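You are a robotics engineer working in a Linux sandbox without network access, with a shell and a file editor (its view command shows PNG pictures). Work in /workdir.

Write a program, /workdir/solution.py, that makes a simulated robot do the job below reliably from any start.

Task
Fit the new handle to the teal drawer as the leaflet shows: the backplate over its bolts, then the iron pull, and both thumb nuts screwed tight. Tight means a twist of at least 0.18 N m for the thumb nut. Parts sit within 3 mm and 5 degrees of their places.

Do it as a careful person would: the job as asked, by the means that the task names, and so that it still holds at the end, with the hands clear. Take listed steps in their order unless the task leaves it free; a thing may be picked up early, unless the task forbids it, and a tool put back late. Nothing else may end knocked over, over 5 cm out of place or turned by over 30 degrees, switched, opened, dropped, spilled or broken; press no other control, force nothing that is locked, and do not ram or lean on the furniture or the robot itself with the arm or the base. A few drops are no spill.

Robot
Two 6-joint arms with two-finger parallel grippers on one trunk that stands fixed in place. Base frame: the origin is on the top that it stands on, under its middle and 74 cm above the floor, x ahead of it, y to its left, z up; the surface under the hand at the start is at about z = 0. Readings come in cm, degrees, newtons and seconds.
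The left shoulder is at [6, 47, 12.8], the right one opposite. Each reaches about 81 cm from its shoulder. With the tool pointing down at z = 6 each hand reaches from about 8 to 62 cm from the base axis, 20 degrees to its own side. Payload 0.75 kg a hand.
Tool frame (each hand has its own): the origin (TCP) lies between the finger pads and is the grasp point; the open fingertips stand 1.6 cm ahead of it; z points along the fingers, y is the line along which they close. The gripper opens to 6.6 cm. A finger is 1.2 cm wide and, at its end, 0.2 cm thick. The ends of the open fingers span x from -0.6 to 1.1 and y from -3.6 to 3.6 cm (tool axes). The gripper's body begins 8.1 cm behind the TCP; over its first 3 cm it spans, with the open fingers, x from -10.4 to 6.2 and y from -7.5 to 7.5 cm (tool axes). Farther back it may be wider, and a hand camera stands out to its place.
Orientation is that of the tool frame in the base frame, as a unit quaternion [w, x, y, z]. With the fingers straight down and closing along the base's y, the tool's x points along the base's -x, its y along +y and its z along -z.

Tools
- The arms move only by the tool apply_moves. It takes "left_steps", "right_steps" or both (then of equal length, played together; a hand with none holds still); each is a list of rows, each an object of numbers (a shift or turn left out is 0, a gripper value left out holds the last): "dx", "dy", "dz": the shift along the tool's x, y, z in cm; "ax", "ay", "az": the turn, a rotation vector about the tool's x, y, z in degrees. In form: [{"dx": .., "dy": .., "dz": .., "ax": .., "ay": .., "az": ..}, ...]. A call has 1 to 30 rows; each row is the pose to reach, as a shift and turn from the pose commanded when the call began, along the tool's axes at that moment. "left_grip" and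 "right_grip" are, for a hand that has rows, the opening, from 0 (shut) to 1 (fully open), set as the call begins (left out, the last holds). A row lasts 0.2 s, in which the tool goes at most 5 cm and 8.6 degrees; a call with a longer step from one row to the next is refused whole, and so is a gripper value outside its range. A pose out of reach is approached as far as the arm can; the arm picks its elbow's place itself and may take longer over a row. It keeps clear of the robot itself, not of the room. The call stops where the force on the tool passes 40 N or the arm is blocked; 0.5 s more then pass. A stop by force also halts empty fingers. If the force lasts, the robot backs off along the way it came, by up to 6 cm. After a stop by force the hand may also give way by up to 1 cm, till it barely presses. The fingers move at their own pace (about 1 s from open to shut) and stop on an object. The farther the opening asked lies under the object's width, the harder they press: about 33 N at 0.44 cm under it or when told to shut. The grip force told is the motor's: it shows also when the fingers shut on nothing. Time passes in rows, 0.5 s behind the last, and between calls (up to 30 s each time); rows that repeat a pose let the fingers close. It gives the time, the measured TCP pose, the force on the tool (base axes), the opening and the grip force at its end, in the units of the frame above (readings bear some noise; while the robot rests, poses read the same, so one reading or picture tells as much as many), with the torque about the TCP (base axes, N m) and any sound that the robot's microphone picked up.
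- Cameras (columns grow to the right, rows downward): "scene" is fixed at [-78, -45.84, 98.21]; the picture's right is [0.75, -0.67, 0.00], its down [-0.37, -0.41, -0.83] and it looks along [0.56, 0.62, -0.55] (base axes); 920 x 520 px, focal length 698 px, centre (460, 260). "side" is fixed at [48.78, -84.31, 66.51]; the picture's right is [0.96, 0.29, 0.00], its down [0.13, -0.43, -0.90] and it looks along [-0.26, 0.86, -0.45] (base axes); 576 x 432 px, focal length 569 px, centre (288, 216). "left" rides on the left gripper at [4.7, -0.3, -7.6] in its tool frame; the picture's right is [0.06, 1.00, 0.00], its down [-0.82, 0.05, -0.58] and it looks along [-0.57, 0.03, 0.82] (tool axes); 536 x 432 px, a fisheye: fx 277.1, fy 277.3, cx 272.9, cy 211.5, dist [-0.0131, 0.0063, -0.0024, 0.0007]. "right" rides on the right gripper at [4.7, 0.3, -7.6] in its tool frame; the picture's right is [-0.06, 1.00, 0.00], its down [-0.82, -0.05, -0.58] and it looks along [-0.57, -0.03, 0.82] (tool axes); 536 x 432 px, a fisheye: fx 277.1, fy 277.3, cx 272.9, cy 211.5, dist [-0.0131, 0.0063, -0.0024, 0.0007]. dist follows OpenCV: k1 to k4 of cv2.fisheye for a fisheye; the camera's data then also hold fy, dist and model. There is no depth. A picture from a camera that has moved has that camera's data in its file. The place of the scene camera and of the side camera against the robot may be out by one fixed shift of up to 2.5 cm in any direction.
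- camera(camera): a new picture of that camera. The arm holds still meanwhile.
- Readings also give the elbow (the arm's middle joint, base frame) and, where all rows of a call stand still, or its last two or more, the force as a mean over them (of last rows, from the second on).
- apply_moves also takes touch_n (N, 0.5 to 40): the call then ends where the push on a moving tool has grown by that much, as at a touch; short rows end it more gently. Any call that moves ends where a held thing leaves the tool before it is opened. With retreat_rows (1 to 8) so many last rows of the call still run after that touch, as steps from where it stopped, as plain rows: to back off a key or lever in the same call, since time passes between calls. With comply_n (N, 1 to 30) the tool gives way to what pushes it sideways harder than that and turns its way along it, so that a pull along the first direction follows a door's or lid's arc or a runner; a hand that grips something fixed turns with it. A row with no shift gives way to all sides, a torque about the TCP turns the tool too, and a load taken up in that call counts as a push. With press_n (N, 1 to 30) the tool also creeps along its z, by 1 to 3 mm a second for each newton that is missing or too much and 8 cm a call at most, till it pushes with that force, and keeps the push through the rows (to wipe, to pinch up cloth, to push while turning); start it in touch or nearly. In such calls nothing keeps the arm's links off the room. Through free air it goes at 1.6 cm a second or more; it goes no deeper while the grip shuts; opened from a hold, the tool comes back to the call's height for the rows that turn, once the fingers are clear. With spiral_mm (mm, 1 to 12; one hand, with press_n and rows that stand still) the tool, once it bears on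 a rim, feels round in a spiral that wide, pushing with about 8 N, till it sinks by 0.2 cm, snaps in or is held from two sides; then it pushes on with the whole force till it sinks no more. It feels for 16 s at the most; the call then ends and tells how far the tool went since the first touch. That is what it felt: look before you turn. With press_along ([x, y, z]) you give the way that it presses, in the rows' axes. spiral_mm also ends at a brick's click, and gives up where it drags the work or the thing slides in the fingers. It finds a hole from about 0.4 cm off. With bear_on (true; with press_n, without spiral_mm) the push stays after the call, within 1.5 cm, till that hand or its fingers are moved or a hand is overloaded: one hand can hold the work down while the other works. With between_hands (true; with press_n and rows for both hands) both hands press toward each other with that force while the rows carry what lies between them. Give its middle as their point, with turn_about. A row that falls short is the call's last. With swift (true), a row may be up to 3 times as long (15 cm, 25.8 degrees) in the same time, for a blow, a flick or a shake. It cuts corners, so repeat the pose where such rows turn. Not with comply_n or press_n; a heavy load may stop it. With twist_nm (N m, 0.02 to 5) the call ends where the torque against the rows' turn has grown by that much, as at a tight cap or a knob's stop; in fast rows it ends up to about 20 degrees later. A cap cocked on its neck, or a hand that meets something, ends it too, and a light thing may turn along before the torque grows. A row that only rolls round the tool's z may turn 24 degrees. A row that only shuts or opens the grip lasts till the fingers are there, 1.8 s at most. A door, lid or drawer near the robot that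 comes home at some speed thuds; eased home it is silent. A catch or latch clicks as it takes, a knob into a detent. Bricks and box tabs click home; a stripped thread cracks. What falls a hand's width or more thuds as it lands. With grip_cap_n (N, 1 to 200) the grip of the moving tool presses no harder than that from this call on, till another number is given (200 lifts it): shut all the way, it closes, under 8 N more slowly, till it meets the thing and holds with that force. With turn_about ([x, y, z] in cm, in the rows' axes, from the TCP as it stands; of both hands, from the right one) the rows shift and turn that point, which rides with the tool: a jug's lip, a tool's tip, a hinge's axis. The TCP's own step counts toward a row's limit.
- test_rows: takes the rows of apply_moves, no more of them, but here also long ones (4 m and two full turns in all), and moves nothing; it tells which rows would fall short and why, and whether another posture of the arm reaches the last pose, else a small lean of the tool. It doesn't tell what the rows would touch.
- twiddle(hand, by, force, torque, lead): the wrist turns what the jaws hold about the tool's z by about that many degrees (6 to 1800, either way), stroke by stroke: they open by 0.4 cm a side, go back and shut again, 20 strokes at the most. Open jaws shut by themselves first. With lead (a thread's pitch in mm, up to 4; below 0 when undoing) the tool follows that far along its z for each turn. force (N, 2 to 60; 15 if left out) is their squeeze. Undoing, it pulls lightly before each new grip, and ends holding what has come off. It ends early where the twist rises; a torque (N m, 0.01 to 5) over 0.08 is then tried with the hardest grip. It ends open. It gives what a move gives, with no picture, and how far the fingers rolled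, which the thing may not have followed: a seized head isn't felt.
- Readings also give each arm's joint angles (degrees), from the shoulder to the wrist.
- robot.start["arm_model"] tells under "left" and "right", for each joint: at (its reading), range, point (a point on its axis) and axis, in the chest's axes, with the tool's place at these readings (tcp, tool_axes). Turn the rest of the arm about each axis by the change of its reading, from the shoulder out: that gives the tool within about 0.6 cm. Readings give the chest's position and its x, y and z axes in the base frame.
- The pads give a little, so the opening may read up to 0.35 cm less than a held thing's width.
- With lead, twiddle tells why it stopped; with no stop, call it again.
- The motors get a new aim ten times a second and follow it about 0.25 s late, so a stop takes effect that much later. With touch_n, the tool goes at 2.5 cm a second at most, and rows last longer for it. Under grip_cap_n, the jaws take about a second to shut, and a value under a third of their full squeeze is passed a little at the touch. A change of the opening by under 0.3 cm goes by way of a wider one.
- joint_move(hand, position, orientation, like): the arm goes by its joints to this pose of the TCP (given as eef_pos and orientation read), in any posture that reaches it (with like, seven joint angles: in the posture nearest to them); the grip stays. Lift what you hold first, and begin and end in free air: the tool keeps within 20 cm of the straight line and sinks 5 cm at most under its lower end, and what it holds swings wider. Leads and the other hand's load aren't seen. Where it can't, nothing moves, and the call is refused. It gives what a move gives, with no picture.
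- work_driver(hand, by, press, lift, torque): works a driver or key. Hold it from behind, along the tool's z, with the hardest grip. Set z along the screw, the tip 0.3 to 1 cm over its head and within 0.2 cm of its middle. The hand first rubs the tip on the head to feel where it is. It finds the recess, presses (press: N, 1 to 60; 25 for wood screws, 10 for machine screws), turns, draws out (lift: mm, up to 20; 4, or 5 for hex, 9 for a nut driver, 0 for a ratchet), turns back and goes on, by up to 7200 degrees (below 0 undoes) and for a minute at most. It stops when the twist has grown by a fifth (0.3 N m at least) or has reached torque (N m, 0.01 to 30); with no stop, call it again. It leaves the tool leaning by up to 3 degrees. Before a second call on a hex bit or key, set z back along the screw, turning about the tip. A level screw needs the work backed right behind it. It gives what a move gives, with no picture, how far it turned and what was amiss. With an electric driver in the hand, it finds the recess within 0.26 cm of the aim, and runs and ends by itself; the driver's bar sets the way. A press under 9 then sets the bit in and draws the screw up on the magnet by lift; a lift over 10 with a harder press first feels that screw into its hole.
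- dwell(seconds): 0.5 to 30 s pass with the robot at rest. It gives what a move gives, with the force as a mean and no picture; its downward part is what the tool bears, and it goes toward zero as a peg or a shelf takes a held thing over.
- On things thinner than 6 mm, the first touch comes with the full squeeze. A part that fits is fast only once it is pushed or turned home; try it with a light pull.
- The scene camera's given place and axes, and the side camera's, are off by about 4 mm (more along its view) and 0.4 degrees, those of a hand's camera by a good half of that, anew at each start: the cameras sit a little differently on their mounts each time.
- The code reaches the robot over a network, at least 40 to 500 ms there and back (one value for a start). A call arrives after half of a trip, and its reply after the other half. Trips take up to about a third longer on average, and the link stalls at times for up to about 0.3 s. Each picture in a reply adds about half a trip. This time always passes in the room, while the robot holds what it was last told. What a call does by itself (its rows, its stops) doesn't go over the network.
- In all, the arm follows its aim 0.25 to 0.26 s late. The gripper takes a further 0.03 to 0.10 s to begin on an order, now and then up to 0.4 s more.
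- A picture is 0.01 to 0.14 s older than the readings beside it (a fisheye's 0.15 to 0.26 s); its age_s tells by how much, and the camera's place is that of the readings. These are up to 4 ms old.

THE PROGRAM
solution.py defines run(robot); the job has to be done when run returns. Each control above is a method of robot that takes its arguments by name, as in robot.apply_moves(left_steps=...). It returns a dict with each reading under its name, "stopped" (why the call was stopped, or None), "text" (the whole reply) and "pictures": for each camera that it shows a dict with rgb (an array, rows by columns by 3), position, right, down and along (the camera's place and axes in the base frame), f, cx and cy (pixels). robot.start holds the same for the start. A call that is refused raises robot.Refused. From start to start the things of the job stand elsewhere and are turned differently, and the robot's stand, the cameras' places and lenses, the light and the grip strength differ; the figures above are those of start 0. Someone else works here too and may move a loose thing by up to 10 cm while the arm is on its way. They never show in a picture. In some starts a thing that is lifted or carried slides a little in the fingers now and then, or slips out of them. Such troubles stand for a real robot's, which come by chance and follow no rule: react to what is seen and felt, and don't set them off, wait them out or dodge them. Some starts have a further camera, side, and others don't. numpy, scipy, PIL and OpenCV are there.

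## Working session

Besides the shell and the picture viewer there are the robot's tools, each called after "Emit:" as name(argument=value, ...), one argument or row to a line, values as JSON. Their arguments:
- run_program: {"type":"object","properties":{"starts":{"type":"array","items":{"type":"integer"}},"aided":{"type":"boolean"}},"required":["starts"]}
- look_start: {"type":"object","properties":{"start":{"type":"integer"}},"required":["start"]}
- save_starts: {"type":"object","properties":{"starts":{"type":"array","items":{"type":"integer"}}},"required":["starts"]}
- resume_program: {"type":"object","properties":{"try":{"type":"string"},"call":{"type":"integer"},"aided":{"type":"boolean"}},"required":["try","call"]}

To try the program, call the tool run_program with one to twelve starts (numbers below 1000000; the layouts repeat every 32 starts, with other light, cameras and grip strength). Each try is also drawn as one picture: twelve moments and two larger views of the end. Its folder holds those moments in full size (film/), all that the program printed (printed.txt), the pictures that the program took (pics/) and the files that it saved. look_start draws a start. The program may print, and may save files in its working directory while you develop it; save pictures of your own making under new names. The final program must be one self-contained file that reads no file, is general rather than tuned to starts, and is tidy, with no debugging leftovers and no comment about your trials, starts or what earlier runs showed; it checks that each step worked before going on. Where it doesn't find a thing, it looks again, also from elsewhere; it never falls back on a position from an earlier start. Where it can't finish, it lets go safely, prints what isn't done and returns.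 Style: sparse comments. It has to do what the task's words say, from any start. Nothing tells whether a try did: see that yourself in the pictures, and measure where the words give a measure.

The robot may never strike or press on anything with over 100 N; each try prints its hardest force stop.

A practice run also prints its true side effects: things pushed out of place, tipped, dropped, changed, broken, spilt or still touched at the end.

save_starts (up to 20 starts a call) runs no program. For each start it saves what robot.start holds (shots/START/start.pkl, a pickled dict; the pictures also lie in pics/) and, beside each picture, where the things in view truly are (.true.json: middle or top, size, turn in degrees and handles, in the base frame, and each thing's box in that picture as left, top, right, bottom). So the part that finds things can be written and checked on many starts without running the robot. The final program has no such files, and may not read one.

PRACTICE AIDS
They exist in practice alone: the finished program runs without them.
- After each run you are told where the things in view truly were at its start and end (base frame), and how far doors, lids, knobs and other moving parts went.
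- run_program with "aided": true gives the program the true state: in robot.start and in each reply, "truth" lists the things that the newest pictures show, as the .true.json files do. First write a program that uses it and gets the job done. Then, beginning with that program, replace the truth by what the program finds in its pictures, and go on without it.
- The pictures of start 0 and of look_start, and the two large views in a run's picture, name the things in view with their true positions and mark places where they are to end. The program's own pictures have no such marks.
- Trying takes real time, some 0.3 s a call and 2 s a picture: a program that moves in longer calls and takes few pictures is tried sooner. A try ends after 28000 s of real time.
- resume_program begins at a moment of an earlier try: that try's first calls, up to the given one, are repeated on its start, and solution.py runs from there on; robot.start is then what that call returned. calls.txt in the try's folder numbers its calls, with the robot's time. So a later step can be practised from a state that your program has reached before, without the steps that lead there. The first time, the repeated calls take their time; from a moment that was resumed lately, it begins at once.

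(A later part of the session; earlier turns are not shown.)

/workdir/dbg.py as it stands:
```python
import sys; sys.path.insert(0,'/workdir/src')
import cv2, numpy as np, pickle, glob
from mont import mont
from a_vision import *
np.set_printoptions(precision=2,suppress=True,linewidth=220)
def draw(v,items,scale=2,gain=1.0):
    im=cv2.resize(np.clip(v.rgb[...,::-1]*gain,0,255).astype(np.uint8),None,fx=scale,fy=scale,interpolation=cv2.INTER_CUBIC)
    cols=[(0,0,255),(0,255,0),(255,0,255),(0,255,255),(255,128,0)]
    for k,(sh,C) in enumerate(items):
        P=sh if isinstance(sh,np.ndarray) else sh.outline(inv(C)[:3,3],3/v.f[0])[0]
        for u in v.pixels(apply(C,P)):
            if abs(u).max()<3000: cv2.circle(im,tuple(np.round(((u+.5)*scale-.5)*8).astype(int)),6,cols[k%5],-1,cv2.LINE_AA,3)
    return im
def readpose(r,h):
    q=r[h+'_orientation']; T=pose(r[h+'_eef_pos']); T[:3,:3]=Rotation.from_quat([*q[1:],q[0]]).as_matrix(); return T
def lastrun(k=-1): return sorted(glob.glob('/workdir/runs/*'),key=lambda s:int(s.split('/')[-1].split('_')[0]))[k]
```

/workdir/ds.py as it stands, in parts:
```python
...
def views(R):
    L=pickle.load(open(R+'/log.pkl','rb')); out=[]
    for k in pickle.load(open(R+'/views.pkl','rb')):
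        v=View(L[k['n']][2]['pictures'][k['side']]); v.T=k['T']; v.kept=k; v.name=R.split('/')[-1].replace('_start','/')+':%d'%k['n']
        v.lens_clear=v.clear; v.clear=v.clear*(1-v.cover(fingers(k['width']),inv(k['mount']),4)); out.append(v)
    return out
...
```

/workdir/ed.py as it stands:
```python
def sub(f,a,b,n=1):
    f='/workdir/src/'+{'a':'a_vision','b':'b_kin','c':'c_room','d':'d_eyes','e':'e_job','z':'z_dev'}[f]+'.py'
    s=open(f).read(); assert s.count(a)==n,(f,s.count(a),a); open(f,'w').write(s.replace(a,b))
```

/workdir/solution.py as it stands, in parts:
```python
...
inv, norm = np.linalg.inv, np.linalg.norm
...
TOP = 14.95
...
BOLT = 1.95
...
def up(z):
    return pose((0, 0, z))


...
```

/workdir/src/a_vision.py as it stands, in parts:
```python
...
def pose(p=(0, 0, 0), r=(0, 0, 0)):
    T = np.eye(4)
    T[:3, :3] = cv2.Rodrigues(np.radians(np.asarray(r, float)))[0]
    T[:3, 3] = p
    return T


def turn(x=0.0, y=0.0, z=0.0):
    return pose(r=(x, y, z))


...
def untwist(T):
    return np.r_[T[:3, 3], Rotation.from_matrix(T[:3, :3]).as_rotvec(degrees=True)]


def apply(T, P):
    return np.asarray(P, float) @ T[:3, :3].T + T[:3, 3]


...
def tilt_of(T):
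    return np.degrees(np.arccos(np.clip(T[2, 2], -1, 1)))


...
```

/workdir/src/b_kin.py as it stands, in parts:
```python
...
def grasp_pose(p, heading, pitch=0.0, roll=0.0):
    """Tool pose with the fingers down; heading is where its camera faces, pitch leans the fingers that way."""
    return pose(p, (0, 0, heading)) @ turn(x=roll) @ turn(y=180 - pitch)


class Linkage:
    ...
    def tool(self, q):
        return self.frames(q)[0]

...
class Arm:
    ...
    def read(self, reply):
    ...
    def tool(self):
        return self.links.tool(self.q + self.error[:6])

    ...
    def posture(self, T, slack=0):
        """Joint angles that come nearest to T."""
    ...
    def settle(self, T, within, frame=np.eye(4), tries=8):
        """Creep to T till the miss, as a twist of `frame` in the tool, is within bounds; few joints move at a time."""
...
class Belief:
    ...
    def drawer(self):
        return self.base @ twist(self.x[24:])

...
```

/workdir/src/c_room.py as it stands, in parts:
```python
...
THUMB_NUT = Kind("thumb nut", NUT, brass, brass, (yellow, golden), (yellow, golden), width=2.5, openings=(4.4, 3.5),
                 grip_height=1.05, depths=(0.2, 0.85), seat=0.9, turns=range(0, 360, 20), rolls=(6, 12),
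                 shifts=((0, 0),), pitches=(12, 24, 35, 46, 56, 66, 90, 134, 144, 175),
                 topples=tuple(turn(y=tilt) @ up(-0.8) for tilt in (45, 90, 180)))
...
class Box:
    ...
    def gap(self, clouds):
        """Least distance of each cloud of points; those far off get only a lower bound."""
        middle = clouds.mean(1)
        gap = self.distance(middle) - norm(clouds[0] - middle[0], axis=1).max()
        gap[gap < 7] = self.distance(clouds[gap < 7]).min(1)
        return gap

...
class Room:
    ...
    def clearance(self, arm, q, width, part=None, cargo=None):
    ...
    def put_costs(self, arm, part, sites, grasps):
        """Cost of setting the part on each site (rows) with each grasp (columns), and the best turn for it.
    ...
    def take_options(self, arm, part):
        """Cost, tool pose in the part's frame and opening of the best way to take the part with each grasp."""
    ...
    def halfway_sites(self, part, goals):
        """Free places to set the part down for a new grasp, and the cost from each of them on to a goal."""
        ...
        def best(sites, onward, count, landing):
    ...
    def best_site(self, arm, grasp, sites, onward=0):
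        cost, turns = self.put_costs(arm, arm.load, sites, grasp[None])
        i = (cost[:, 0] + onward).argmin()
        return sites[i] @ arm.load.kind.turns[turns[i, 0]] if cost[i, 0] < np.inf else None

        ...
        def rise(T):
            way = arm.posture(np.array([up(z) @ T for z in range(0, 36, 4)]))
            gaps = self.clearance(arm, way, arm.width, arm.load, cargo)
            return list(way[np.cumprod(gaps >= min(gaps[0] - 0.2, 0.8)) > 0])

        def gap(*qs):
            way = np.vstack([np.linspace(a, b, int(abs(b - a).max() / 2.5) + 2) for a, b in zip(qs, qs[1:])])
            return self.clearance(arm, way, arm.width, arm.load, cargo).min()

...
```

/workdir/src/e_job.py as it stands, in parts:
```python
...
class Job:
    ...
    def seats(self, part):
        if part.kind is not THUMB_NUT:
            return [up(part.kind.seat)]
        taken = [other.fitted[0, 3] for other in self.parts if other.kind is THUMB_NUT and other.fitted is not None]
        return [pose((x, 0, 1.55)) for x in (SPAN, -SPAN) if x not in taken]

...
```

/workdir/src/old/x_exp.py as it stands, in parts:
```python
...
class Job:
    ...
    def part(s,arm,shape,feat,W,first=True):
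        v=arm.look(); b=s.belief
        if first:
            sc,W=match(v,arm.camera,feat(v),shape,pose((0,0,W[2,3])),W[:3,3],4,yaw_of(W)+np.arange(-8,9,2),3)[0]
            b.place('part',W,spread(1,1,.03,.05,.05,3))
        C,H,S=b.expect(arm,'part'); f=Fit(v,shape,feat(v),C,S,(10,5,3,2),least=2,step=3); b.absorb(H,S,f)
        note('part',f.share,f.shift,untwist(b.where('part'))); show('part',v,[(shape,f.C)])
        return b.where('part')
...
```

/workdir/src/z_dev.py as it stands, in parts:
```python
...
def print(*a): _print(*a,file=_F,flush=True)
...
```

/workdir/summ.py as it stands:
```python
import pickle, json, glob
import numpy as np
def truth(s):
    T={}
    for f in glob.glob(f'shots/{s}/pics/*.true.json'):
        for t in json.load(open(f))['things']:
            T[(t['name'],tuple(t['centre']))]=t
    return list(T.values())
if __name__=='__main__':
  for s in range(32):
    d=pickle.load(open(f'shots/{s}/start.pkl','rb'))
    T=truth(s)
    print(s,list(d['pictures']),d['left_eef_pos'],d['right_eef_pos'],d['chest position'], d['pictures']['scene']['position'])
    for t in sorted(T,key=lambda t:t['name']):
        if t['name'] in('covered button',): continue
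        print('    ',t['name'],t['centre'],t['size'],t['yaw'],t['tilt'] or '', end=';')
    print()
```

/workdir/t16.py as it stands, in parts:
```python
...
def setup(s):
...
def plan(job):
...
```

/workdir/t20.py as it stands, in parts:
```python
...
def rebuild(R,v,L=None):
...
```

```bash
cd /workdir && cat t43.py t20.py src/y_resume.py rbuild.sh src/x1.py; ls; ls runs | tail -20
```

```text
from t16 import *
def one(a):
    s,k,lie=a; job=setup(s); room=job.room; p=job.parts[k]; rng=np.random.default_rng(s*7+k+lie*1000)
    for q in job.parts[:k]: q.fitted=job.seats(q)[0]; q.pose=job.belief.drawer@q.fitted
    a,b=p.pose[:3,3]*[1,1,0],job.belief.drawer[:3,3]*[1,1,0]
    while 1:
        W=pose(a+(b-a)*rng.random()**2+[*rng.normal(0,5,2),0],(0,0,rng.uniform(0,360) if k>1 else yaw_of(p.pose)+rng.normal(0,30)))@(p.kind.topples[lie-1] if lie else np.eye(4))
        if min(x.distance(apply(W,p.kind.points)+[0,0,.1]).min() for x in room.in_sight()+room.loose(p))>.2 and W[0,3]>0: break
    p.pose=W; out=f'{s} {p.kind.name} {tilt_of(W):.0f} {W[:2,3].round()} d{room.drawer_box().distance(apply(W,(0,0,p.kind.grip_height))):.1f}'; goals=[job.belief.drawer@x for x in job.seats(p)]
    for i in range(5):
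        try: c,arm,G,w=room.plan_grasp(p,goals)
        except Trouble: return out+' FAIL'
        arm.load,arm.hold,arm.taken=p,inv(G),inv(G); out+=f' | {arm.side[0]}{c:.0f} {lean(p.pose@G)}'
        if room.best_site(arm,G,goals) is not None: return out
        W,T=room.plan_set_down(arm,goals); X=T@inv(G); t=tilt_of(X); arm.load=None; out+=f' >{lean(T)} t{t:.0f}'
        p.pose=W if t<35 else X
    return out+' LOOP'
if __name__=='__main__':
    for k,lie,n in eval(sys.argv[1]):
        R=Pool(2).map(one,[(s,k,lie) for s in range(n)]); bad=[r for r in R if 'FAIL' in r or 'LOOP' in r]
        print(k,lie,len(bad),'of',n,'bad; e.g.',[r for r in R if r not in bad][:1]); [print('   ',r[:170]) for r in bad[:6]]
from ds import *
import d_eyes, types, time
from e_job import Job
def rebuild(R,v,L=None):
    L=L or pickle.load(open(R+'/log.pkl','rb')); k=v.kept
    job=Job(types.SimpleNamespace(start=L[0][2],Refused=KeyError))
    b=job.belief; b.x[:]=k['x']; b.P=k['P'].copy(); b.base=k['base']
    arm=[a for a in job.arms if a.side==k['side']][0]; arm.q=k['q']; arm.width=k['width']; arm.calibrated=k['calibrated']; arm.finger_fits=3
    for p,(P,F) in zip(job.parts,k['parts']): p.pose,p.fitted=P,F
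    job.room.leaflet,job.room.rest=k['leaflet'],k['rest']; job.arm=arm
    if k['load']:
        arm.load=[p for p in job.parts if p.kind.name==k['load'] and p.fitted is None][0]; arm.hold,arm.taken,arm.settled=k['hold'],k['taken'],k['taken']
    v.T=arm.camera
    return job,arm
if __name__=='__main__':
    ims=[]
    for s,ns in eval(sys.argv[2]):
        R=f"runs/{sys.argv[1]}_start{s}"
        for v in views(R):
            if v.kept['n'] in ns:
                job,arm=rebuild(R,v); out=[]
                d_eyes.note=lambda *a: print(v.name,*a[:6],a[6].round(1))
                d_eyes.show=lambda t,v,items: out.append(draw(v,items,1))
                t=time.time()
                try: job.eyes.follow_drawer(arm,v)
                except Trouble as e: print('TROUBLE',e)
                print(round(time.time()-t,1),'s',arm.error[:6]); ims.append(out[-1])
    ims+=[0*ims[0]]*(6-len(ims)); cv2.imwrite("v/a.png",np.vstack([np.hstack(ims[:3]),np.hstack(ims[3:6])]))
def restore(robot,run,call):
    import glob
    R=f'/workdir/runs/{run}'
    L=pickle.load(open(R+'/log.pkl','rb')); k=[k for k in pickle.load(open(R+'/views.pkl','rb')) if k['n']<=call][-1]
    now=robot.start; robot.start=L[0][2]; job=Job(robot); b=job.belief
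    b.x[:]=k['x']; b.P=k['P']; b.base=k['base']; job.eyes.front=b.drawer; job.room.leaflet=k['leaflet']; job.room.rest=k['rest']
    for p,(W,f) in zip(job.parts,k['parts']): p.pose,p.fitted=W,f
    for a in job.arms:
        a.read(now); a.finger_fits=3
        if a.side==k['side']: job.arm=a; a.calibrated=True
    return job,k
#!/bin/bash
cd /workdir; ./build.sh src/a_vision.py src/b_kin.py src/c_room.py src/d_eyes.py src/e_job.py src/y_resume.py $1 src/z_dev.py
def run(robot):
    job,k=restore(robot,'024_start11',170); arm=job.arm; part=job.parts[2]; seat=pose((-8,0,1.55))
    def tell(tag,*a):
        job.nut_height(part,seat); note('>>',tag,*a,[t[:3] for t in true('thumb') if t[0][2]>10])
    along=yaw_of(inv(job.screwing_pose(arm,seat,0))@job.eyes.front); along=min(wrap(along+np.array([0,180])),key=abs); note('>> along',along)
    def stroke(h,x,at,by,step,lean=(0,0),n=1):
        T=job.screwing_pose(arm,seat,h)@turn(z=at)@pose((-x,0,0))@up(.8)@turn(*lean)@up(-.8)
        arm.roll(arm.q+arm.lag,arm.angles(T)[5]); arm.settle(T,(0.08,0.08,0.1,0.8,0.8,3),up(1.2)); st=arm.q+arm.lag; arm.pinch(THUMB_NUT); w=arm.width; tw=[]
        for i in range(n):
            a0=st[5]+i*by; arm.send([np.r_[st[:5],a] for a in np.linspace(a0,a0+by,int(np.ceil(by/step))+1)[1:]]); tw.append(arm.torque)
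        arm.grip(3.6); arm.roll(st,st[5]); tell((h,x,round(at),by,step,lean),w,np.array(tw))
    tell('start')
    for i in range(3): stroke(1.1,.22,-8+12*i,5,5,n=3)
    for i in range(2): stroke(1.1,.22,-8+12*i,22,22)
    for i in range(2): stroke(1.1,.22,-8+12*i,22,1)
    for i in range(2): stroke(1.6,.3,-8+12*i,8,8,n=3)
    for i in range(2): stroke(1.35,.3,-8+12*i,8,8,n=3)
    for i in range(2): stroke(1.2,.22,-8+12*i,8,8,(5,0),n=3)
    for i in range(2): stroke(1.2,.22,-8+12*i,8,8,(0,12),n=3)
    stroke(1.2,.22,along-10,8,8,n=2)
    for i in range(2): stroke(0.65,.1,along-10,8,8,n=2)
    arm.slide(job.screwing_pose(arm,seat,1.2)@turn(z=along))
a.txt
b.txt
build.sh
calib.pkl
cams.py
cm.py
crop.py
dbg.py
dev.sh
ds.py
ed.py
ev.sh
held.pkl
lay.py
lie.pkl
lie_r.pkl
mont.py
pics
plan_new.txt
plan_old.txt
pr.sh
raw.py
rbuild.sh
rd.py
runs
shots
solution.py
src
start0
summ.py
t1.py
t10.py
t11.py
t12.py
t13.py
t14.py
t15.py
t16.py
t17.py
t18.py
t19.py
t2.py
t20.py
t21.py
t22.py
t23.py
t24.py
t25.py
t3.py
t30.py
t31.py
t32.py
t33.py
t34.py
t35.py
t36.py
t37.py
t38.py
t39.py
t4.py
t40.py
t41.py
t42.py
t43.py
t5.py
t6.py
t7.py
t8.py
v
027_start20
027_start23
027_start31
027_start4
028_start15
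028_start16
028_start18
028_start19
028_start21
028_start22
028_start24
028_start25
028_start26
028_start27
028_start28
028_start30
029_start16
029_start19
029_start26
029_start28
```

```bash
cd /workdir && cat t16.py ds.py; cat > t44.py <<'E'
from t20 import *
from c_room import *
R='runs/028_start15'; L=pickle.load(open(R+'/log.pkl','rb'))
v=[v for v in views(R)][-1]; print(v.kept['n'],len(L))
job,arm=rebuild(R,v,L); room=job.room
print([ (p.kind.name, None if p.pose is None else untwist(p.pose), p.fitted is not None) for p in job.parts]); print(untwist(job.belief.drawer))
arm.read(L[-1][2]); print(untwist(arm.tool@turn(y=180)), arm.q, arm.width)
E
python3 t44.py; grep -n -A14 "^20[0-9] plan" runs/028_start15/notes.txt | cut -c1-200 | tail -30
```

```text
from dbg import *
from e_job import *
from summ import truth
import types,time,sys
from multiprocessing import Pool
def lean(G):
    z=G[:3,2]; y=G[:3,1]; x=G[:3,0]; return 'p%.0f r%.0f'%(np.degrees(np.arctan2(-x[2],-z[2]))+0.01,np.degrees(np.arcsin(y[2]))+0.01)
def setup(s):
    d=pickle.load(open(f'shots/{s}/start.pkl','rb')); job=Job(types.SimpleNamespace(start=d)); b,room=job.belief,job.room; nuts=job.parts[2:]
    for t in truth(s):
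        P=lambda z:pose([*t['centre'][:2],z],[0,0,t['yaw']])
        if 'drawer' in t['name']: b.place_drawer(P(TOP)); job.eyes.front=b.drawer
        if 'backplate' in t['name']: job.set_place(job.parts[0],P(1.4))
        if 'iron pull' in t['name']: job.parts[1].pose=P(0)
        if 'thumb' in t['name']: nuts.pop().pose=P(0)
        if t['name']=='leaflet' and t['centre'][1]>-30: room.leaflet=P(0)@turn(z=90)@pose((-9.6,0,0),(0,35,0))
    return job
def plan(job):
    b,room=job.belief,job.room; out=''
    for p in job.parts:
        if p.pose is None: out+=' | ?'; continue
        seats=job.seats(p); goals=[b.drawer@s for s in seats]; out+=' |'
        for k in range(3):
            try: c,arm,G,w=room.plan_grasp(p,goals)
            except Trouble as e: out+=' FAIL'; break
            gap=room.clearance(arm,arm.angles((p.pose@G)[None]),w,p)[0]
            arm.load,arm.hold,arm.taken=p,inv(G),inv(G); W=room.best_site(arm,G,goals); direct=W is not None
            T=W@G if direct else None
            if not direct: W,T=room.plan_set_down(arm,goals)
            out+=f' {arm.side[0].upper()}{c:.0f} {lean(G)}'.replace(' p0','').replace(' r0','')+(f' g{gap:.1f}' if gap<1.5 else '')
            arm.q=arm.angles(p.pose@G); arm.width=p.kind.width; sh=room.way_out(arm)
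            if sh[2]<1.5: out+=f' out{norm(sh[:2]):.0f}'
            arm.q=arm.angles(pose(sh)@p.pose@G)
            try: room.route(arm,up(4)@T)
            except Trouble: out+=' NOROUTE'
            arm.load=None; p.pose=W
            if direct:
                seat=min(seats,key=lambda s:norm((b.drawer@s-W)[:3,3]))
                if p.kind is THUMB_NUT:
                    try: a,l,lo,hi,f=job.plan_screwing(p,seat); out+=f' s{a.side[0]}'+(f' lean{l}' if l else '')+(f' {hi-lo}' if hi-lo<260 else '')
                    except Unfinished: out+=' NOSCREW'
                p.fitted=seat; break
            out+=f' >{W[:3,3].round().astype(int)}'
    return out
def one(s): return f'{s:2d}'+plan(setup(s))
if __name__=='__main__':
    for l in Pool(2).map(one,range(32)): print(l)
from dbg import *
from d_eyes import *
import os
def views(R):
    L=pickle.load(open(R+'/log.pkl','rb')); out=[]
    for k in pickle.load(open(R+'/views.pkl','rb')):
        v=View(L[k['n']][2]['pictures'][k['side']]); v.T=k['T']; v.kept=k; v.name=R.split('/')[-1].replace('_start','/')+':%d'%k['n']
        v.lens_clear=v.clear; v.clear=v.clear*(1-v.cover(fingers(k['width']),inv(k['mount']),4)); out.append(v)
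    return out
def truths(v,name):
    """true poses mapped into the believed frame through the drawer"""
    k=v.kept; d=[t for t in k['truth'] if 'drawer' in t['name']]; M=np.eye(4)
    if d and k['base'] is not None and k['calibrated']:
        D=k['base']@twist(k['x'][24:]); M=pose([*(D[:2,3]-d[0]['centre'][:2]),0])
    return [(apply(M,t['centre']),t['yaw'],t['tilt']) for t in k['truth'] if name in t['name']]
def cropat(v,p,r,size=150,im=None,sc=1):
    c=apply(inv(v.T),p); u=v.pixels(c); R=r/norm(c)*v.f[0]
    x,y=np.meshgrid(*[np.linspace(a-R,a+R,size) for a in u])
    return cv2.remap(np.clip(v.rgb[...,::-1],0,255).astype(np.uint8) if im is None else im,np.float32((x+.5)*sc-.5),np.float32((y+.5)*sc-.5),cv2.INTER_CUBIC)
209 212
[('backplate', array([25.47,  5.6 , 14.99, -0.08, -0.06,  5.96]), True), ('pull', array([25.49,  5.64, 15.44, -0.06, -0.23,  6.23]), True), ('thumb nut', array([17.29,  4.77, 15.97,  0.08,  0.01,  5.97]), True), ('thumb nut', array([25.1 , -7.43, -0.02, -0.  , -0.04, -0.  ]), False)]
[24.84  5.42 14.95 -0.01  0.01  5.13]
[ 25.33  -7.4    4.     0.53   0.66 -59.36] [-69.27  66.09  25.53  -2.69  89.96 -12.24] 2.25
```

```bash
cd /workdir && cat >> t44.py <<'E'
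p=job.parts[3]; k=v.kept; T0=arm.links.tool(k['q']+arm.error[:6]); arm.load=p; arm.hold=inv(T0)@p.pose; cargo=apply(arm.hold,p.kind.points)
way=arm.posture(np.array([up(z)@arm.tool for z in range(0,36,4)])); print(way); print(room.clearance(arm,way,arm.width,p,cargo)); print(arm.links.tool(way+arm.error[:6])[:,:3,3])
goals=[job.belief.drawer@s for s in job.seats(p)]; W=room.best_site(arm,inv(arm.hold),goals); T=up(TOP+BOLT+2.2-W[2,3])@W@inv(arm.hold)
way=arm.posture(np.array([up(z)@T for z in range(0,36,4)])); print(way[0]); print(room.clearance(arm,way,arm.width,p,cargo))
E
python3 t44.py | tail -24
```

```text
[('backplate', array([25.47,  5.6 , 14.99, -0.08, -0.06,  5.96]), True), ('pull', array([25.49,  5.64, 15.44, -0.06, -0.23,  6.23]), True), ('thumb nut', array([17.29,  4.77, 15.97,  0.08,  0.01,  5.97]), True), ('thumb nut', array([25.1 , -7.43, -0.02, -0.  , -0.04, -0.  ]), False)]
[24.84  5.42 14.95 -0.01  0.01  5.13]
[ 25.33  -7.4    4.     0.53   0.66 -59.36] [-69.27  66.09  25.53  -2.69  89.96 -12.24] 2.25
[[-69.27  66.09  25.53  -2.69  89.96 -12.24]
 [-69.27  64.08  22.    -2.69  95.5  -12.24]
 [-69.27  60.45  22.    -2.69  99.13 -12.24]
 [-69.27  56.97  22.    -2.69 102.61 -12.25]
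 [-69.27  53.64  22.    -2.69 105.93 -12.25]
 [-69.27  50.49  22.    -2.69 109.09 -12.25]
 [-69.27  47.52  22.    -2.69 112.06 -12.25]
 [-69.27  44.71  22.    -2.69 114.86 -12.25]
 [-69.27  42.09  22.    -2.69 117.49 -12.25]]
[1.23 0.76 2.28 2.41 2.12 4.36 4.48 5.52 7.34]
[[25.33 -7.4   4.  ]
 [25.17 -6.94  7.87]
 [24.81 -5.94 11.48]
 [24.4  -4.77 14.88]
 [23.94 -3.48 18.05]
 [23.44 -2.09 20.97]
 [22.93 -0.65 23.65]
 [22.41  0.83 26.1 ]
 [21.88  2.31 28.33]]
[-55.32  38.92  42.49  -2.62  99.23 -23.12]
[ 1.95  4.9   7.5   8.16  8.6  10.56 12.38 14.07 15.62]
```

```bash
cd /workdir && cat > /tmp/e.py <<'E'
from ed import sub
sub('c','''        def rise(T):
            way = arm.posture(np.array([up(z) @ T for z in range(0, 36, 4)]))
            gaps = self.clearance(arm, way, arm.width, arm.load, cargo)
            return list(way[np.cumprod(gaps >= min(gaps[0] - 0.2, 0.8)) > 0])
''','''        def rise(T, give):
            way = arm.posture(np.array([up(z) @ T for z in range(0, 36, 4)]))
            gaps = self.clearance(arm, way, arm.width, arm.load, cargo)
            return list(way[np.cumprod(gaps >= min(gaps[0], 1) - give) > 0])
''')
sub('c','''        out, down = rise(arm.tool), rise(T)
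        pairs = sorted(itertools.product(range(len(out)), range(len(down))), key=sum)
        hub = arm.posture(grasp_pose((24, 26 * arm.sign, 33), 0))
        for margin, via in ((3, []), (1.5, []), (1.5, [hub]), (0.5, [hub])):
            for i, j in pairs:
                if gap(out[i], *via, down[j]) > margin:
                    return out[1:i + 1] + via + down[j::-1]
''','''        hub = arm.posture(grasp_pose((24, 26 * arm.sign, 33), 0))
        for give in (0.2, 1):
            out, down = rise(arm.tool, give), rise(T, give)
            pairs = sorted(itertools.product(range(len(out)), range(len(down))), key=sum)
            for (margin, via), (i, j) in itertools.product(((3, []), (1.5, []), (1.5, [hub]), (0.5, [hub])), pairs):
                if gap(out[i], *via, down[j]) > margin:
                    return out[1:i + 1] + via + down[j::-1]
''')
sub('c','''pitches=(12, 24, 35, 46, 56, 66, 90, 134, 144, 175),
''','''pitches=(12, 24, 35, 46, 56, 66, 90, 134, 144, 175), most_lean=36,
''')
sub('c','''        if plan[0] == np.inf:
''','''        if plan[0] == np.inf:
            part.fell = True
''')
E
PYTHONPATH=. python3 /tmp/e.py
python3 - <<'E'
s=open('/workdir/t43.py').read()
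s=s.replace("        p.pose=W if t<35 else X\n","        p.pose=W if t<35 else settle(p.kind,X)\n        out+=f' {p.pose[:2,3].round()}'\n")
s=s.replace("def one(a):","""def settle(kind,X):
    t=tilt_of(X); lie=kind.topples[0] if kind is not THUMB_NUT else kind.topples[0 if t<76 else 1 if t<110 else 2]
    c=min((turn(z=a)@lie@R for a in range(0,360,3) for R in kind.turns),key=lambda Y:norm((Y-X)[:3,:3]))
    return pose([*(apply(X,(0,0,1))-apply(c,(0,0,1)))[:2],0])@c
def one(a):""")
open('/workdir/t43.py','w').write(s)
E
time python3 t43.py "((2,3,16),(2,2,16),(2,1,16),(1,1,16),(0,0,24))"
```

```text
2 3 1 of 16 bad; e.g. ['0 thumb nut 180 [40. -3.] d18.5 | r49 p-36 r0 >p42 r0 t102 [34.  5.] | l11 p44 r0']
    12 thumb nut 180 [ 35. -14.] d5.1 FAIL
2 2 1 of 16 bad; e.g. ['0 thumb nut 90 [34.  9.] d10.1 | l13 p44 r0']
    5 thumb nut 90 [37.  2.] d4.0 FAIL
2 1 1 of 16 bad; e.g. ['0 thumb nut 45 [31.  8.] d6.2 | l15 p-3 r-14']
    5 thumb nut 45 [35. -0.] d2.4 FAIL
1 1 6 of 16 bad; e.g. ['0 pull 99 [36. 22.] d10.3 | l52 p0 r18 >p0 r-56 t25 [34. -2.] | l0 p0 r0']
    1 pull 99 [28. 47.] d33.6 | l61 p0 r0 >p0 r4 t95 [ 8. 24.] | l62 p12 r0 >p12 r4 t95 [16. -8.] | l62 p12 r0 >p12 r4 t95 [ 8. 24.] | l62 p12 r0 >p12 r4 t95 [16. -8.] | l62 
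    2 pull 99 [24. 42.] d21.2 | l68 p-12 r0 >p-12 r4 t95 [ 7. 22.] | l62 p0 r0 >p0 r4 t95 [34. 39.] | l61 p0 r0 >p0 r4 t95 [ 7. 22.] | l62 p0 r0 >p0 r4 t95 [34. 39.] | l61 p0
    4 pull 99 [23. 44.] d20.0 FAIL
    7 pull 99 [41. 43.] d32.8 FAIL
    12 pull 99 [38. 37.] d16.9 | l58 p0 r0 >p0 r4 t95 [15.  2.] | l60 p0 r0 >p0 r4 t95 [34. 39.] | l58 p0 r0 >p0 r4 t95 [15.  2.] | l60 p0 r0 >p0 r4 t95 [34. 39.] | l58 p0 r0
    15 pull 99 [23. 16.] d2.1 FAIL
0 0 4 of 24 bad; e.g. ['0 backplate 0 [32. 37.] d10.1 | l0 p0 r0']
    3 backplate 0 [24. 18.] d4.3 FAIL
    6 backplate 0 [25. 15.] d6.1 FAIL
    17 backplate 0 [29. 24.] d9.6 | l24 p0 r0 >p0 r0 t0 [18. 10.] | l23 p0 r0 >p0 r0 t0 [14. -6.] | l22 p0 r0 >p0 r0 t0 [22.  6.] | l22 p0 r0 >p0 r0 t0 [14. -6.] | l22 p0 r0 
    22 backplate 0 [38. 35.] d3.3 FAIL
real	1m15.090s
user	2m6.859s
sys	0m3.248s
```

```bash
cd /workdir && grep -H "\^\^\^" runs/02[0-8]_start*/notes.txt | grep -v "no clear way" | sed 's/runs\///; s/\/notes.txt//' | cut -c1-170 | awk -F: '{c[$1]++; if(c[$1]<=4)print}' | head -70
```

```text
022_start0:25 ^^^ the backplate is not in the fingers [([24.8, 40.4, 1.6], 15.0, 0), ([37.6, 21.6, 2.0], 75.0, 0), ([27.6, -17.7, 0.8], -36.0, 0), ([41.9, -0.5, 0.8], 10.
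022_start0:68 ^^^ the pull is not in the fingers [([19.6, 13.4, 15.2], -107.0, 0), ([37.7, 21.3, 2.0], 75.0, 0), ([27.6, -17.7, 0.8], -36.0, 0), ([41.9, -0.5, 0.8], 10.0,
022_start1:182 ^^^ the thumb nut does not go over its bolts [([28.2, 9.9, 15.3], 12.0, 0), ([28.2, 10.0, 17.5], -168.0, 0), ([20.3, 8.2, 17.5], 64.0, 0), ([25.1, -21.3, 0
022_start1:188 ^^^ the drawer is not where it was [([28.3, 10.0, 16.1], 9.0, 4), ([28.4, 10.1, 18.3], -172.0, 4), ([20.4, 8.9, 18.7], 33.0, 4), ([25.1, -21.3, 0.8], 149.0
022_start1:189 ^^^ stopped in row 9 (right hand): the force on the tool passed  [([25.8, 11.4, 15.2], 3.0, 0), ([25.9, 11.4, 17.4], -177.0, 0), ([19.4, 9.4, 21.2], 63.0, 
022_start1:308 ^^^ the thumb nut has moved [([25.7, 11.6, 15.2], 2.0, 0), ([25.8, 11.6, 17.4], -178.0, 0), ([17.8, 11.2, 16.7], 40.0, 0), ([25.1, -21.3, 0.8], 149.0, 0)]
022_start2:131 ^^^ the drawer is not where it was [([21.9, 7.5, 15.2], -127.0, 0), ([21.8, 7.5, 17.4], 53.0, 0), ([17.0, 1.1, 17.3], -177.0, 0), ([3.6, -17.7, 0.8], -81.0
022_start2:139 ^^^ the drawer is not where it was [([21.9, 7.5, 15.2], -127.0, 0), ([21.8, 7.5, 17.4], 53.0, 0), ([17.0, 1.1, 17.3], -177.0, 0), ([3.6, -17.7, 0.8], -81.0
022_start2:216 ^^^ row 1 steps farther than a row can; nothing moved [([21.8, 7.5, 15.2], -127.0, 0), ([21.7, 7.4, 17.4], 52.0, 0), ([16.9, 1.1, 16.7], 143.0, 0), ([3.6, 
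022_start2:265 ^^^ row 1 steps farther than a row can; nothing moved [([21.6, 7.4, 15.2], -128.0, 0), ([21.5, 7.3, 17.4], 52.0, 0), ([16.7, 1.0, 16.7], 141.0, 0), ([3.6, 
022_start3:80 ^^^ the drawer is not where it was [([32.1, 10.3, 15.2], 17.0, 0), ([32.0, 10.3, 17.4], 17.0, 0), ([26.0, -25.2, 0.8], -58.0, 0), ([30.4, -14.0, 0.8], -103.
022_start3:83 ^^^ the drawer is not where it was [([32.1, 10.3, 15.2], 17.0, 0), ([32.0, 10.3, 17.4], 17.0, 0), ([26.0, -25.2, 0.8], -58.0, 0), ([30.4, -14.0, 0.8], -103.
022_start3:86 ^^^ the drawer is not where it was [([32.1, 10.3, 15.2], 17.0, 0), ([32.0, 10.3, 17.4], 17.0, 0), ([26.0, -25.2, 0.8], -58.0, 0), ([30.4, -14.0, 0.8], -103.
022_start3:89 ^^^ the drawer is not where it was [([32.1, 10.3, 15.2], 17.0, 0), ([32.0, 10.3, 17.4], 17.0, 0), ([26.0, -25.2, 0.8], -58.0, 0), ([30.4, -14.0, 0.8], -103.
022_start4:51 ^^^ the pull has moved [([31.1, 11.9, 15.2], -75.0, 0), ([25.7, 51.2, 2.0], -167.0, 0), ([31.6, -14.8, 0.8], -94.0, 0), ([15.5, 4.5, 0.8], -30.0, 0)]
022_start4:123 ^^^ the thumb nut is not on its bolt [([31.1, 11.9, 15.2], -75.0, 0), ([31.0, 11.8, 17.4], 105.0, 0), ([31.6, -14.8, 0.8], -94.0, 0), ([33.0, 4.2, 17.3], -
022_start4:192 ^^^ row 1 steps farther than a row can; nothing moved [([30.9, 11.7, 15.2], -76.0, 0), ([30.8, 11.7, 17.4], 104.0, 0), ([31.6, -14.8, 0.8], -94.0, 0), ([32
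022_start4:233 ^^^ the drawer is not where it was [([30.8, 11.9, 15.2], -76.0, 0), ([30.7, 11.9, 17.4], 104.0, 0), ([31.6, -14.8, 0.8], -94.0, 0), ([32.7, 4.2, 16.7], -36
022_start5:207 ^^^ row 1 steps farther than a row can; nothing moved [([26.4, 3.5, 15.2], -78.0, 0), ([26.4, 3.6, 17.4], -78.0, 0), ([26.7, -17.7, 0.8], 117.0, 0), ([28.0
022_start5:384 ^^^ row 1 steps farther than a row can; nothing moved [([26.1, 3.5, 15.2], -78.0, 0), ([26.1, 3.6, 17.4], -78.0, 0), ([24.4, 11.4, 16.7], 90.0, 0), ([27.7,
022_start6:100 ^^^ row 1 steps farther than a row can; nothing moved [([31.0, 4.5, 15.2], 11.0, 0), ([31.1, 4.6, 17.4], 11.0, 0), ([23.3, 3.1, 18.3], -36.0, 1), ([9.2, -1
022_start6:257 ^^^ the thumb nut is not where it was [([30.8, 4.5, 15.2], 11.0, 0), ([30.9, 4.6, 17.4], 11.0, 0), ([23.0, 3.0, 16.7], -61.0, 0), ([38.7, 6.1, 17.3], 13.0,
022_start6:280 ^^^ the thumb nut is not where it was [([30.8, 4.5, 15.2], 11.0, 0), ([30.9, 4.6, 17.4], 11.0, 0), ([23.0, 3.0, 16.7], -61.0, 0), ([38.7, 6.1, 17.3], 13.0,
022_start6:328 ^^^ the thumb nut is not where it was [([30.8, 4.5, 15.2], 11.0, 0), ([30.9, 4.6, 17.4], 11.0, 0), ([23.0, 3.0, 16.7], -61.0, 0), ([38.7, 6.1, 17.3], 13.0,
022_start7:29 ^^^ stopped in row 12 (left hand): the force on the tool passed  [([28.8, 0.6, 16.0], -80.0, 6), ([30.6, 35.8, 2.0], 174.0, 0), ([21.1, -2.2, 0.8], 4.0, 0),
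022_start7:30 ^^^ stopped in row 5 (left hand): the force on the tool passed i [([27.6, 2.9, 16.2], -80.0, 9), ([30.6, 35.8, 2.0], 174.0, 0), ([21.1, -2.2, 0.8], 4.0, 0),
022_start7:31 ^^^ stopped in row 7 (left hand): the force on the tool passed i [([27.1, 3.6, 16.2], -79.0, 10), ([30.6, 35.8, 2.0], 174.0, 0), ([21.1, -2.2, 0.8], 4.0, 0)
022_start7:32 ^^^ stopped in row 6 (left hand): the force on the tool passed i [([27.0, 3.7, 16.3], -78.0, 11), ([30.6, 35.8, 2.0], 174.0, 0), ([21.1, -2.2, 0.8], 4.0, 0)
023_start2:15 ^^^ the backplate has moved [([30.2, 29.9, 1.6], -2.0, 0), ([29.7, 45.0, 2.0], 133.0, 0), ([22.0, -21.7, 0.8], 171.0, 0), ([3.6, -17.7, 0.8], -81.0, 0)]
023_start3:207 ^^^ the thumb nut is not where it was [([32.0, 10.3, 15.2], 17.0, 0), ([32.0, 10.3, 17.4], 17.0, 0), ([26.0, -25.2, 0.8], -58.0, 0), ([24.2, 8.0, 16.7], 27
023_start4:84 ^^^ the pull cannot be made out in the fingers [([30.5, 12.0, 15.2], -73.0, 0), ([32.7, 11.2, 18.0], 106.0, 20), ([31.6, -14.8, 0.8], -94.0, 0), ([15.5, 4.5
023_start4:145 ^^^ the pull does not go over its bolts [([30.3, 11.6, 15.2], -72.0, 0), ([31.0, 11.1, 19.4], -77.0, 5), ([31.6, -14.8, 0.8], -94.0, 0), ([15.5, 4.5, 0.8],
023_start4:147 ^^^ stopped in row 20 (left hand): the force on the tool passed  [([30.3, 11.6, 15.2], -72.0, 0), ([23.7, 45.0, 5.9], -151.0, 34), ([31.6, -14.8, 0.8], -94
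023_start4:149 ^^^ the pull is not in the fingers [([30.3, 11.6, 15.2], -72.0, 0), ([23.6, 45.6, 4.7], -140.0, 105), ([31.6, -14.8, 0.8], -94.0, 0), ([15.5, 4.5, 0.8], -3
023_start6:45 ^^^ the pull has moved [([31.0, 4.5, 15.2], 11.0, 0), ([41.4, 36.4, 2.0], -68.0, 0), ([36.7, -11.8, 0.8], -29.0, 0), ([9.2, -19.6, 0.8], 12.0, 0)]
024_start11:97 ^^^ the thumb nut has moved [([26.3, -0.9, 15.2], -56.0, 0), ([26.3, -1.0, 17.4], -56.0, 0), ([42.9, -25.7, 0.8], 28.0, 0), ([34.3, -29.3, 0.8], 96.0, 0)]
024_start12:26 ^^^ the backplate is not in the fingers [([29.6, 31.2, 1.6], 6.0, 0), ([39.5, 45.7, 2.0], 175.0, 0), ([10.5, -20.2, 0.8], 169.0, 0), ([35.2, -19.3, 0.8], 1
024_start12:64 ^^^ the pull has moved [([34.1, 6.6, 15.2], -85.0, 0), ([41.3, 50.9, 2.0], 177.0, 0), ([10.5, -20.2, 0.8], 169.0, 0), ([35.2, -19.3, 0.8], 155.0, 0)]
024_start4:56 ^^^ the pull has turned in the fingers [([30.9, 12.0, 15.2], -75.0, 0), ([30.9, 11.4, 21.1], 95.0, 25), ([31.6, -14.8, 0.8], -94.0, 0), ([15.5, 4.5, 0.8], -
024_start4:59 ^^^ the pull is not in the fingers [([30.9, 12.0, 15.2], -75.0, 0), ([23.6, 45.5, 5.5], -157.0, 86), ([31.6, -14.8, 0.8], -94.0, 0), ([15.5, 4.5, 0.8], -30.
024_start4:99 ^^^ the pull is not where it was [([30.9, 12.0, 15.2], -75.0, 0), ([18.5, 37.7, 0.9], 124.0, 99), ([31.6, -14.8, 0.8], -94.0, 0), ([15.5, 4.5, 0.8], -30.0, 
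024_start4:156 ^^^ the pull is not where it was [([30.9, 12.0, 15.2], -75.0, 0), ([18.5, 37.7, 0.9], 124.0, 99), ([31.6, -14.8, 0.8], -94.0, 0), ([15.5, 4.5, 0.8], -30.0,
024_start8:27 ^^^ the backplate has turned in the fingers [([31.9, 10.1, 18.5], -102.0, 12), ([32.6, 52.0, 2.0], -142.0, 0), ([34.9, -12.9, 0.8], 13.0, 0), ([17.9, 13.6, 
024_start8:224 ^^^ the drawer is not where it was [([31.8, 10.1, 15.2], -104.0, 0), ([31.8, 9.9, 17.4], 77.0, 0), ([34.9, -12.9, 0.8], 13.0, 0), ([33.7, 17.8, 16.7], -135
024_start8:279 ^^^ the drawer is not where it was [([33.0, 9.5, 15.2], -99.0, 0), ([32.9, 9.3, 17.4], 81.0, 0), ([31.7, 1.5, 17.3], -116.0, 0), ([34.2, 17.3, 16.7], -131.
027_start12:27 ^^^ the backplate is not in the fingers [([29.6, 31.5, 1.6], 6.0, 0), ([39.5, 45.7, 2.0], 175.0, 0), ([10.5, -20.2, 0.8], 169.0, 0), ([35.2, -19.3, 0.8], 1
027_start17:28 ^^^ the backplate is not in the fingers [([33.2, 33.7, 1.6], -1.0, 0), ([23.0, 51.8, 2.0], 171.0, 0), ([22.2, 17.3, 0.8], 88.0, 0), ([20.8, -11.2, 0.8], -1
027_start17:99 ^^^ the thumb nut is not where it was [([40.6, -0.3, 15.2], -85.0, 0), ([40.5, -0.1, 17.4], -85.0, 0), ([21.9, 9.0, 0.8], 92.0, 0), ([20.8, -11.2, 0.8], -1
027_start17:221 ^^^ the thumb nut has moved [([40.8, -0.7, 15.2], -86.0, 0), ([40.7, -0.5, 17.4], -86.0, 0), ([40.1, 7.4, 16.7], 18.0, 0), ([20.8, -11.2, 0.8], -167.0, 0)
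027_start17:236 ^^^ the thumb nut has turned in the fingers [([40.8, -0.7, 15.2], -86.0, 0), ([40.7, -0.5, 17.4], -86.0, 0), ([40.1, 7.4, 16.7], 18.0, 0), ([41.3, -8.6, 1
027_start20:27 ^^^ the backplate is not in the fingers [([32.6, 22.2, 1.0], -22.0, 4), ([41.6, 6.8, 2.0], 84.0, 0), ([26.5, -18.3, 0.8], -96.0, 0), ([35.6, -20.8, 0.8], -
027_start20:42 ^^^ the backplate is not in the fingers [([32.4, 21.6, 1.0], -18.0, 4), ([41.6, 6.8, 2.0], 84.0, 0), ([26.5, -18.3, 0.8], -96.0, 0), ([35.6, -20.8, 0.8], -
027_start20:46 ^^^ no hand can take the backplate where it lies [([32.4, 21.5, 1.0], -18.0, 4), ([41.6, 6.8, 2.0], 84.0, 0), ([26.5, -18.3, 0.8], -96.0, 0), ([35.6, -20.8
027_start20:46 ^^^ no hand can take the backplate where it lies [([32.4, 21.5, 1.0], -18.0, 4), ([41.6, 6.8, 2.0], 84.0, 0), ([26.5, -18.3, 0.8], -96.0, 0), ([35.6, -20.8
027_start23:26 ^^^ the backplate is not in the fingers [([31.0, 33.0, 1.6], -12.0, 0), ([23.7, 47.8, 2.0], 133.0, 0), ([33.8, -0.8, 0.8], 171.0, 0), ([15.3, 15.4, 0.8], -
027_start23:202 ^^^ no hand can take the thumb nut where it lies [([25.1, 8.4, 15.2], -90.0, 0), ([25.0, 8.2, 17.4], 89.0, 0), ([33.8, -0.8, 0.8], 171.0, 0), ([25.1, 16.3
027_start23:202 ^^^ no hand can take the thumb nut where it lies [([25.1, 8.4, 15.2], -90.0, 0), ([25.0, 8.2, 17.4], 89.0, 0), ([33.8, -0.8, 0.8], 171.0, 0), ([25.1, 16.3
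027_start23:202 ^^^ no hand can take the thumb nut where it lies [([25.1, 8.4, 15.2], -90.0, 0), ([25.0, 8.2, 17.4], 89.0, 0), ([33.8, -0.8, 0.8], 171.0, 0), ([25.1, 16.3
027_start31:332 ^^^ the fingers missed the thumb nut [([31.8, -6.1, 15.2], -103.0, 0), ([31.8, -6.1, 17.4], 77.0, 0), ([33.7, 1.7, 16.7], -100.0, 0), ([30.1, -13.9, 16.7]
027_start31:354 ^^^ the fingers missed the thumb nut [([29.7, -10.7, 15.2], -101.0, 0), ([29.7, -10.7, 17.4], 79.0, 0), ([31.2, -2.7, 16.7], -83.0, 0), ([28.2, -18.5, 16.
027_start4:81 ^^^ the thumb nut has moved [([30.9, 11.9, 15.2], -75.0, 0), ([31.1, 11.9, 17.4], 105.0, 0), ([31.6, -14.8, 0.8], -94.0, 0), ([20.5, -2.7, 0.8], -27.0, 0)]
027_start4:165 ^^^ stopped in row 3 (left hand): the held thing left the tool;  [([28.3, 1.6, 15.2], 14.0, 0), ([28.3, 1.7, 17.4], -165.0, 0), ([31.6, -14.8, 0.8], -94.0,
027_start4:168 ^^^ the drawer is not where it was [([28.3, 1.6, 15.2], 14.0, 0), ([28.3, 1.7, 17.4], -165.0, 0), ([31.6, -14.8, 0.8], -94.0, 0), ([36.0, 3.6, 16.7], 65.0,
027_start4:171 ^^^ the drawer is not where it was [([28.3, 1.6, 15.2], 14.0, 0), ([28.3, 1.7, 17.4], -165.0, 0), ([31.6, -14.8, 0.8], -94.0, 0), ([36.0, 3.6, 16.7], 65.0,
028_start15:73 ^^^ the thumb nut has moved [([24.5, 5.3, 15.2], 6.0, 0), ([24.6, 5.3, 17.4], 6.0, 0), ([24.9, -7.3, 0.8], -9.0, 0), ([42.4, 27.4, 0.8], -77.0, 0)]
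028_start16:30 ^^^ the backplate is not in the fingers [([35.3, 23.1, 1.6], 4.0, 0), ([39.7, 41.5, 2.0], 117.0, 0), ([36.5, -26.4, 0.8], 85.0, 0), ([30.5, -20.5, 0.8], 26
028_start18:99 ^^^ the thumb nut has turned in the fingers [([24.1, 2.4, 15.2], -8.0, 0), ([24.2, 2.4, 17.4], 172.0, 0), ([16.2, 3.7, 19.8], -58.0, 0), ([21.0, -22.4, 0.8
028_start18:249 ^^^ the thumb nut is not on its bolt [([23.9, 2.4, 15.2], -8.0, 0), ([23.9, 2.4, 17.4], 172.0, 0), ([15.9, 3.5, 16.7], 70.0, 0), ([34.1, 1.6, 16.7], 82.0,
028_start18:270 ^^^ the thumb nut cannot be made out in the fingers [([23.9, 2.4, 15.2], -8.0, 0), ([23.9, 2.4, 17.4], 172.0, 0), ([15.9, 3.5, 16.7], 70.0, 0), ([31.7, 1.
028_start18:279 ^^^ the thumb nut has moved [([23.9, 2.4, 15.2], -8.0, 0), ([23.9, 2.4, 17.4], 172.0, 0), ([15.9, 3.5, 16.7], 70.0, 0), ([25.8, 37.7, 1.3], -112.0, 90)]
```

```bash
cd /workdir && ls -la runs/028_start16/ | grep -v "d[0-9]" ; free -m; cat > /tmp/e.py <<'E'
from ed import sub
sub('c','''    fell: bool = False
''','''    fell: bool = False

    @property
    def toppled(self):
        return tilt_of(self.pose) > 20
''')
sub('c','''        toppled = tilt_of(part.pose) > 20
        sites, cramped = sites[gap > 3], toppled * np.maximum(12 - gap[gap > 3], 0)
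        if kind is THUMB_NUT and not toppled:
''','''        sites, cramped = sites[gap > 3], part.toppled * np.maximum(12 - gap[gap > 3], 0)
        if kind is THUMB_NUT and not part.toppled:
''')
sub('c','''        plan = best(goals, 0, None, lambda grasp: (grasp, 0))
''','''        plan = best([] if part.toppled else goals, 0, None, lambda grasp: (grasp, 0))
''')
sub('c','''back = np.inf if tilt_of(part.pose) > 20 else''','''back = np.inf if part.toppled else''')
sub('e','''arm.load, arm.askew = part, False''','''arm.load, arm.askew = part, part.toppled''')
sub('e','''part.fell = arm.askew or tilt_of(part.pose) > 20''','''part.fell = arm.askew''')
E
PYTHONPATH=. python3 /tmp/e.py
cat > t45.py <<'E'
from t16 import *
job=setup(20); p=job.parts[0]; p.pose=pose((32.4,21.5,.8),(0,0,-18))@turn(y=4); print(untwist(job.belief.drawer), untwist(job.room.rest)); print(plan(job))
job=setup(20); p=job.parts[0]; p.pose=pose((32.4,21.5,.8),(0,0,-18))@turn(y=-4); print(plan(job))
from t43 import one
import c_room
print(one((17,0,0)))
E
python3 t45.py
```

```text
total 46792
drwxr-xr-x  4 agent agent     4096 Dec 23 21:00 .
drwxr-xr-x 70 agent agent     4096 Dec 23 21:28 ..
-rw-r--r--  1 agent agent     7835 Jan  1  1970 calls.txt
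drwxr-xr-x  2 agent agent     4096 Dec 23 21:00 film
-rw-r--r--  1 agent agent  1599375 Jan  1  1970 film.png
-rw-r--r--  1 agent agent 39135494 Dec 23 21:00 log.pkl
-rw-r--r--  1 agent agent    12310 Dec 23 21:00 notes.txt
drwxr-xr-x  2 agent agent     4096 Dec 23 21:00 pics
-rw-r--r--  1 agent agent        0 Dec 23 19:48 printed.txt
-rw-r--r--  1 agent agent    81925 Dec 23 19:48 solution.py
-rw-r--r--  1 agent agent   554546 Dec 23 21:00 views.pkl
               total        used        free      shared  buff/cache   available
Mem:            3984         336        3467          13         408        3648
Swap:              0           0           0
[27.2   2.1  14.95  0.    0.   89.  ] [31.  27.6  1.4  0.   0.  -2. ]
 | L20 p-24 out2 | L2 p12 r-12 | R0 sr | R14 p-24 r6 g0.8 sl
 | L25 p-35 out2 | L2 p12 r-12 | R0 sr | R14 p-24 r6 g0.8 sl
17 backplate 0 [29. 24.] d9.6 | l24 p0 r0 >p0 r0 t0 [18. 10.] | l23 p0 r0 >p0 r0 t0 [14. -6.] | l22 p0 r0 >p0 r0 t0 [22.  6.] | l22 p0 r0 >p0 r0 t0 [14. -6.] | l22 p0 r0 >p0 r0 t0 [22.  6.] LOOP
```

```bash
cd /workdir && cat > t45.py <<'E'
from t16 import *
job=setup(17); room=job.room; p=job.parts[0]; goals=[job.belief.drawer@x for x in job.seats(p)]; print(untwist(job.belief.drawer))
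p.pose=pose((29,24,0),(0,0,0))
for k in range(3):
    S,o=room.halfway_sites(p,goals); i=o.argmin(); print(untwist(S[i]),o[i]); p.pose=S[i]
    for arm in job.arms:
        c,G,w=room.take_options(arm,p); pc=room.put_costs(arm,p,goals,G)[0][0]; print(arm.side,c[:5],pc[:5],room.put_costs(arm,p,goals,p.kind.grasps)[0][0][:5],room.put_costs(arm,p,[S[i]],p.kind.grasps)[0][0][:5],(c+pc).min())
E
python3 t45.py
```

```text
[ 40.6   -0.2   14.95   0.     0.   -85.  ]
[ 18.  10.   0.   0.   0. 135.] 22.682474370614862
left [ 0. inf inf inf inf] [inf inf inf inf inf] [inf inf inf inf inf] [0.   0.   0.   1.45 1.45] inf
right [2.52  inf  inf  inf  inf] [inf inf inf inf inf] [inf inf inf inf inf] [2.4  0.13 0.66 1.46 2.15] inf
[14. -6.  0.  0.  0. 90.] 22.595551002953577
left [ 0. inf inf inf inf] [inf inf inf inf inf] [inf inf inf inf inf] [0.   0.   4.88 1.45  inf] inf
right [ 0. inf inf inf inf] [inf inf inf inf inf] [inf inf inf inf inf] [0.   4.88 0.    inf 1.45] inf
[ 22.   6.   0.   0.   0. 135.] 22.495176041692865
left [ 0. inf inf inf inf] [inf inf inf inf inf] [inf inf inf inf inf] [0.   0.   0.   1.8  1.45] inf
right [0.04  inf  inf  inf  inf] [inf inf inf inf inf] [inf inf inf inf inf] [0.04 0.03 0.54 1.47 2.05] inf
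```

```bash
cd /workdir && cat > /tmp/e.py <<'E'
from ed import sub
sub('c','''            fits = (back <= kind.depths[1] - kind.depths[0]) & (aside + kind.width / 2 + 0.35 < width / 2)
            fits &= T[..., 2, 2] < -0.55
''','''            fits = back <= kind.depths[1] - kind.depths[0] + 0.7 * abs(T[..., 2, 0])
            fits &= (aside + kind.width / 2 + 0.35 < width / 2) & (T[..., 2, 2] < -0.55)
''')
E
PYTHONPATH=. python3 /tmp/e.py; python3 t43.py "((2,3,16),(2,2,16),(2,1,16),(0,0,32),(1,0,32),(2,0,32))"; python3 t16.py > plan_3.txt; diff plan_new.txt plan_3.txt
```

```text
2 3 0 of 16 bad; e.g. ['0 thumb nut 180 [40. -3.] d18.5 | r49 p-36 r0 >p42 r0 t102 [34.  5.] | l28 p44 r0']
2 2 0 of 16 bad; e.g. ['0 thumb nut 90 [34.  9.] d10.1 | l28 p34 r0 >p-36 r0 t20 [30. -2.] | l0 p0 r0']
2 1 0 of 16 bad; e.g. ['0 thumb nut 45 [31.  8.] d6.2 | l28 p-13 r-14 >p-36 r0 t20 [30. -2.] | l0 p0 r0']
0 0 2 of 32 bad; e.g. ['0 backplate 0 [32. 37.] d10.1 | l0 p0 r0']
    3 backplate 0 [24. 18.] d4.3 FAIL
    6 backplate 0 [25. 15.] d6.1 FAIL
1 0 0 of 32 bad; e.g. ['0 pull 0 [37. 21.] d8.8 | l1 p-12 r0']
2 0 1 of 32 bad; e.g. ['0 thumb nut 0 [38. -2.] d16.2 | l1 p-12 r0']
    2 thumb nut 0 [ 9. -5.] d2.1 FAIL
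```

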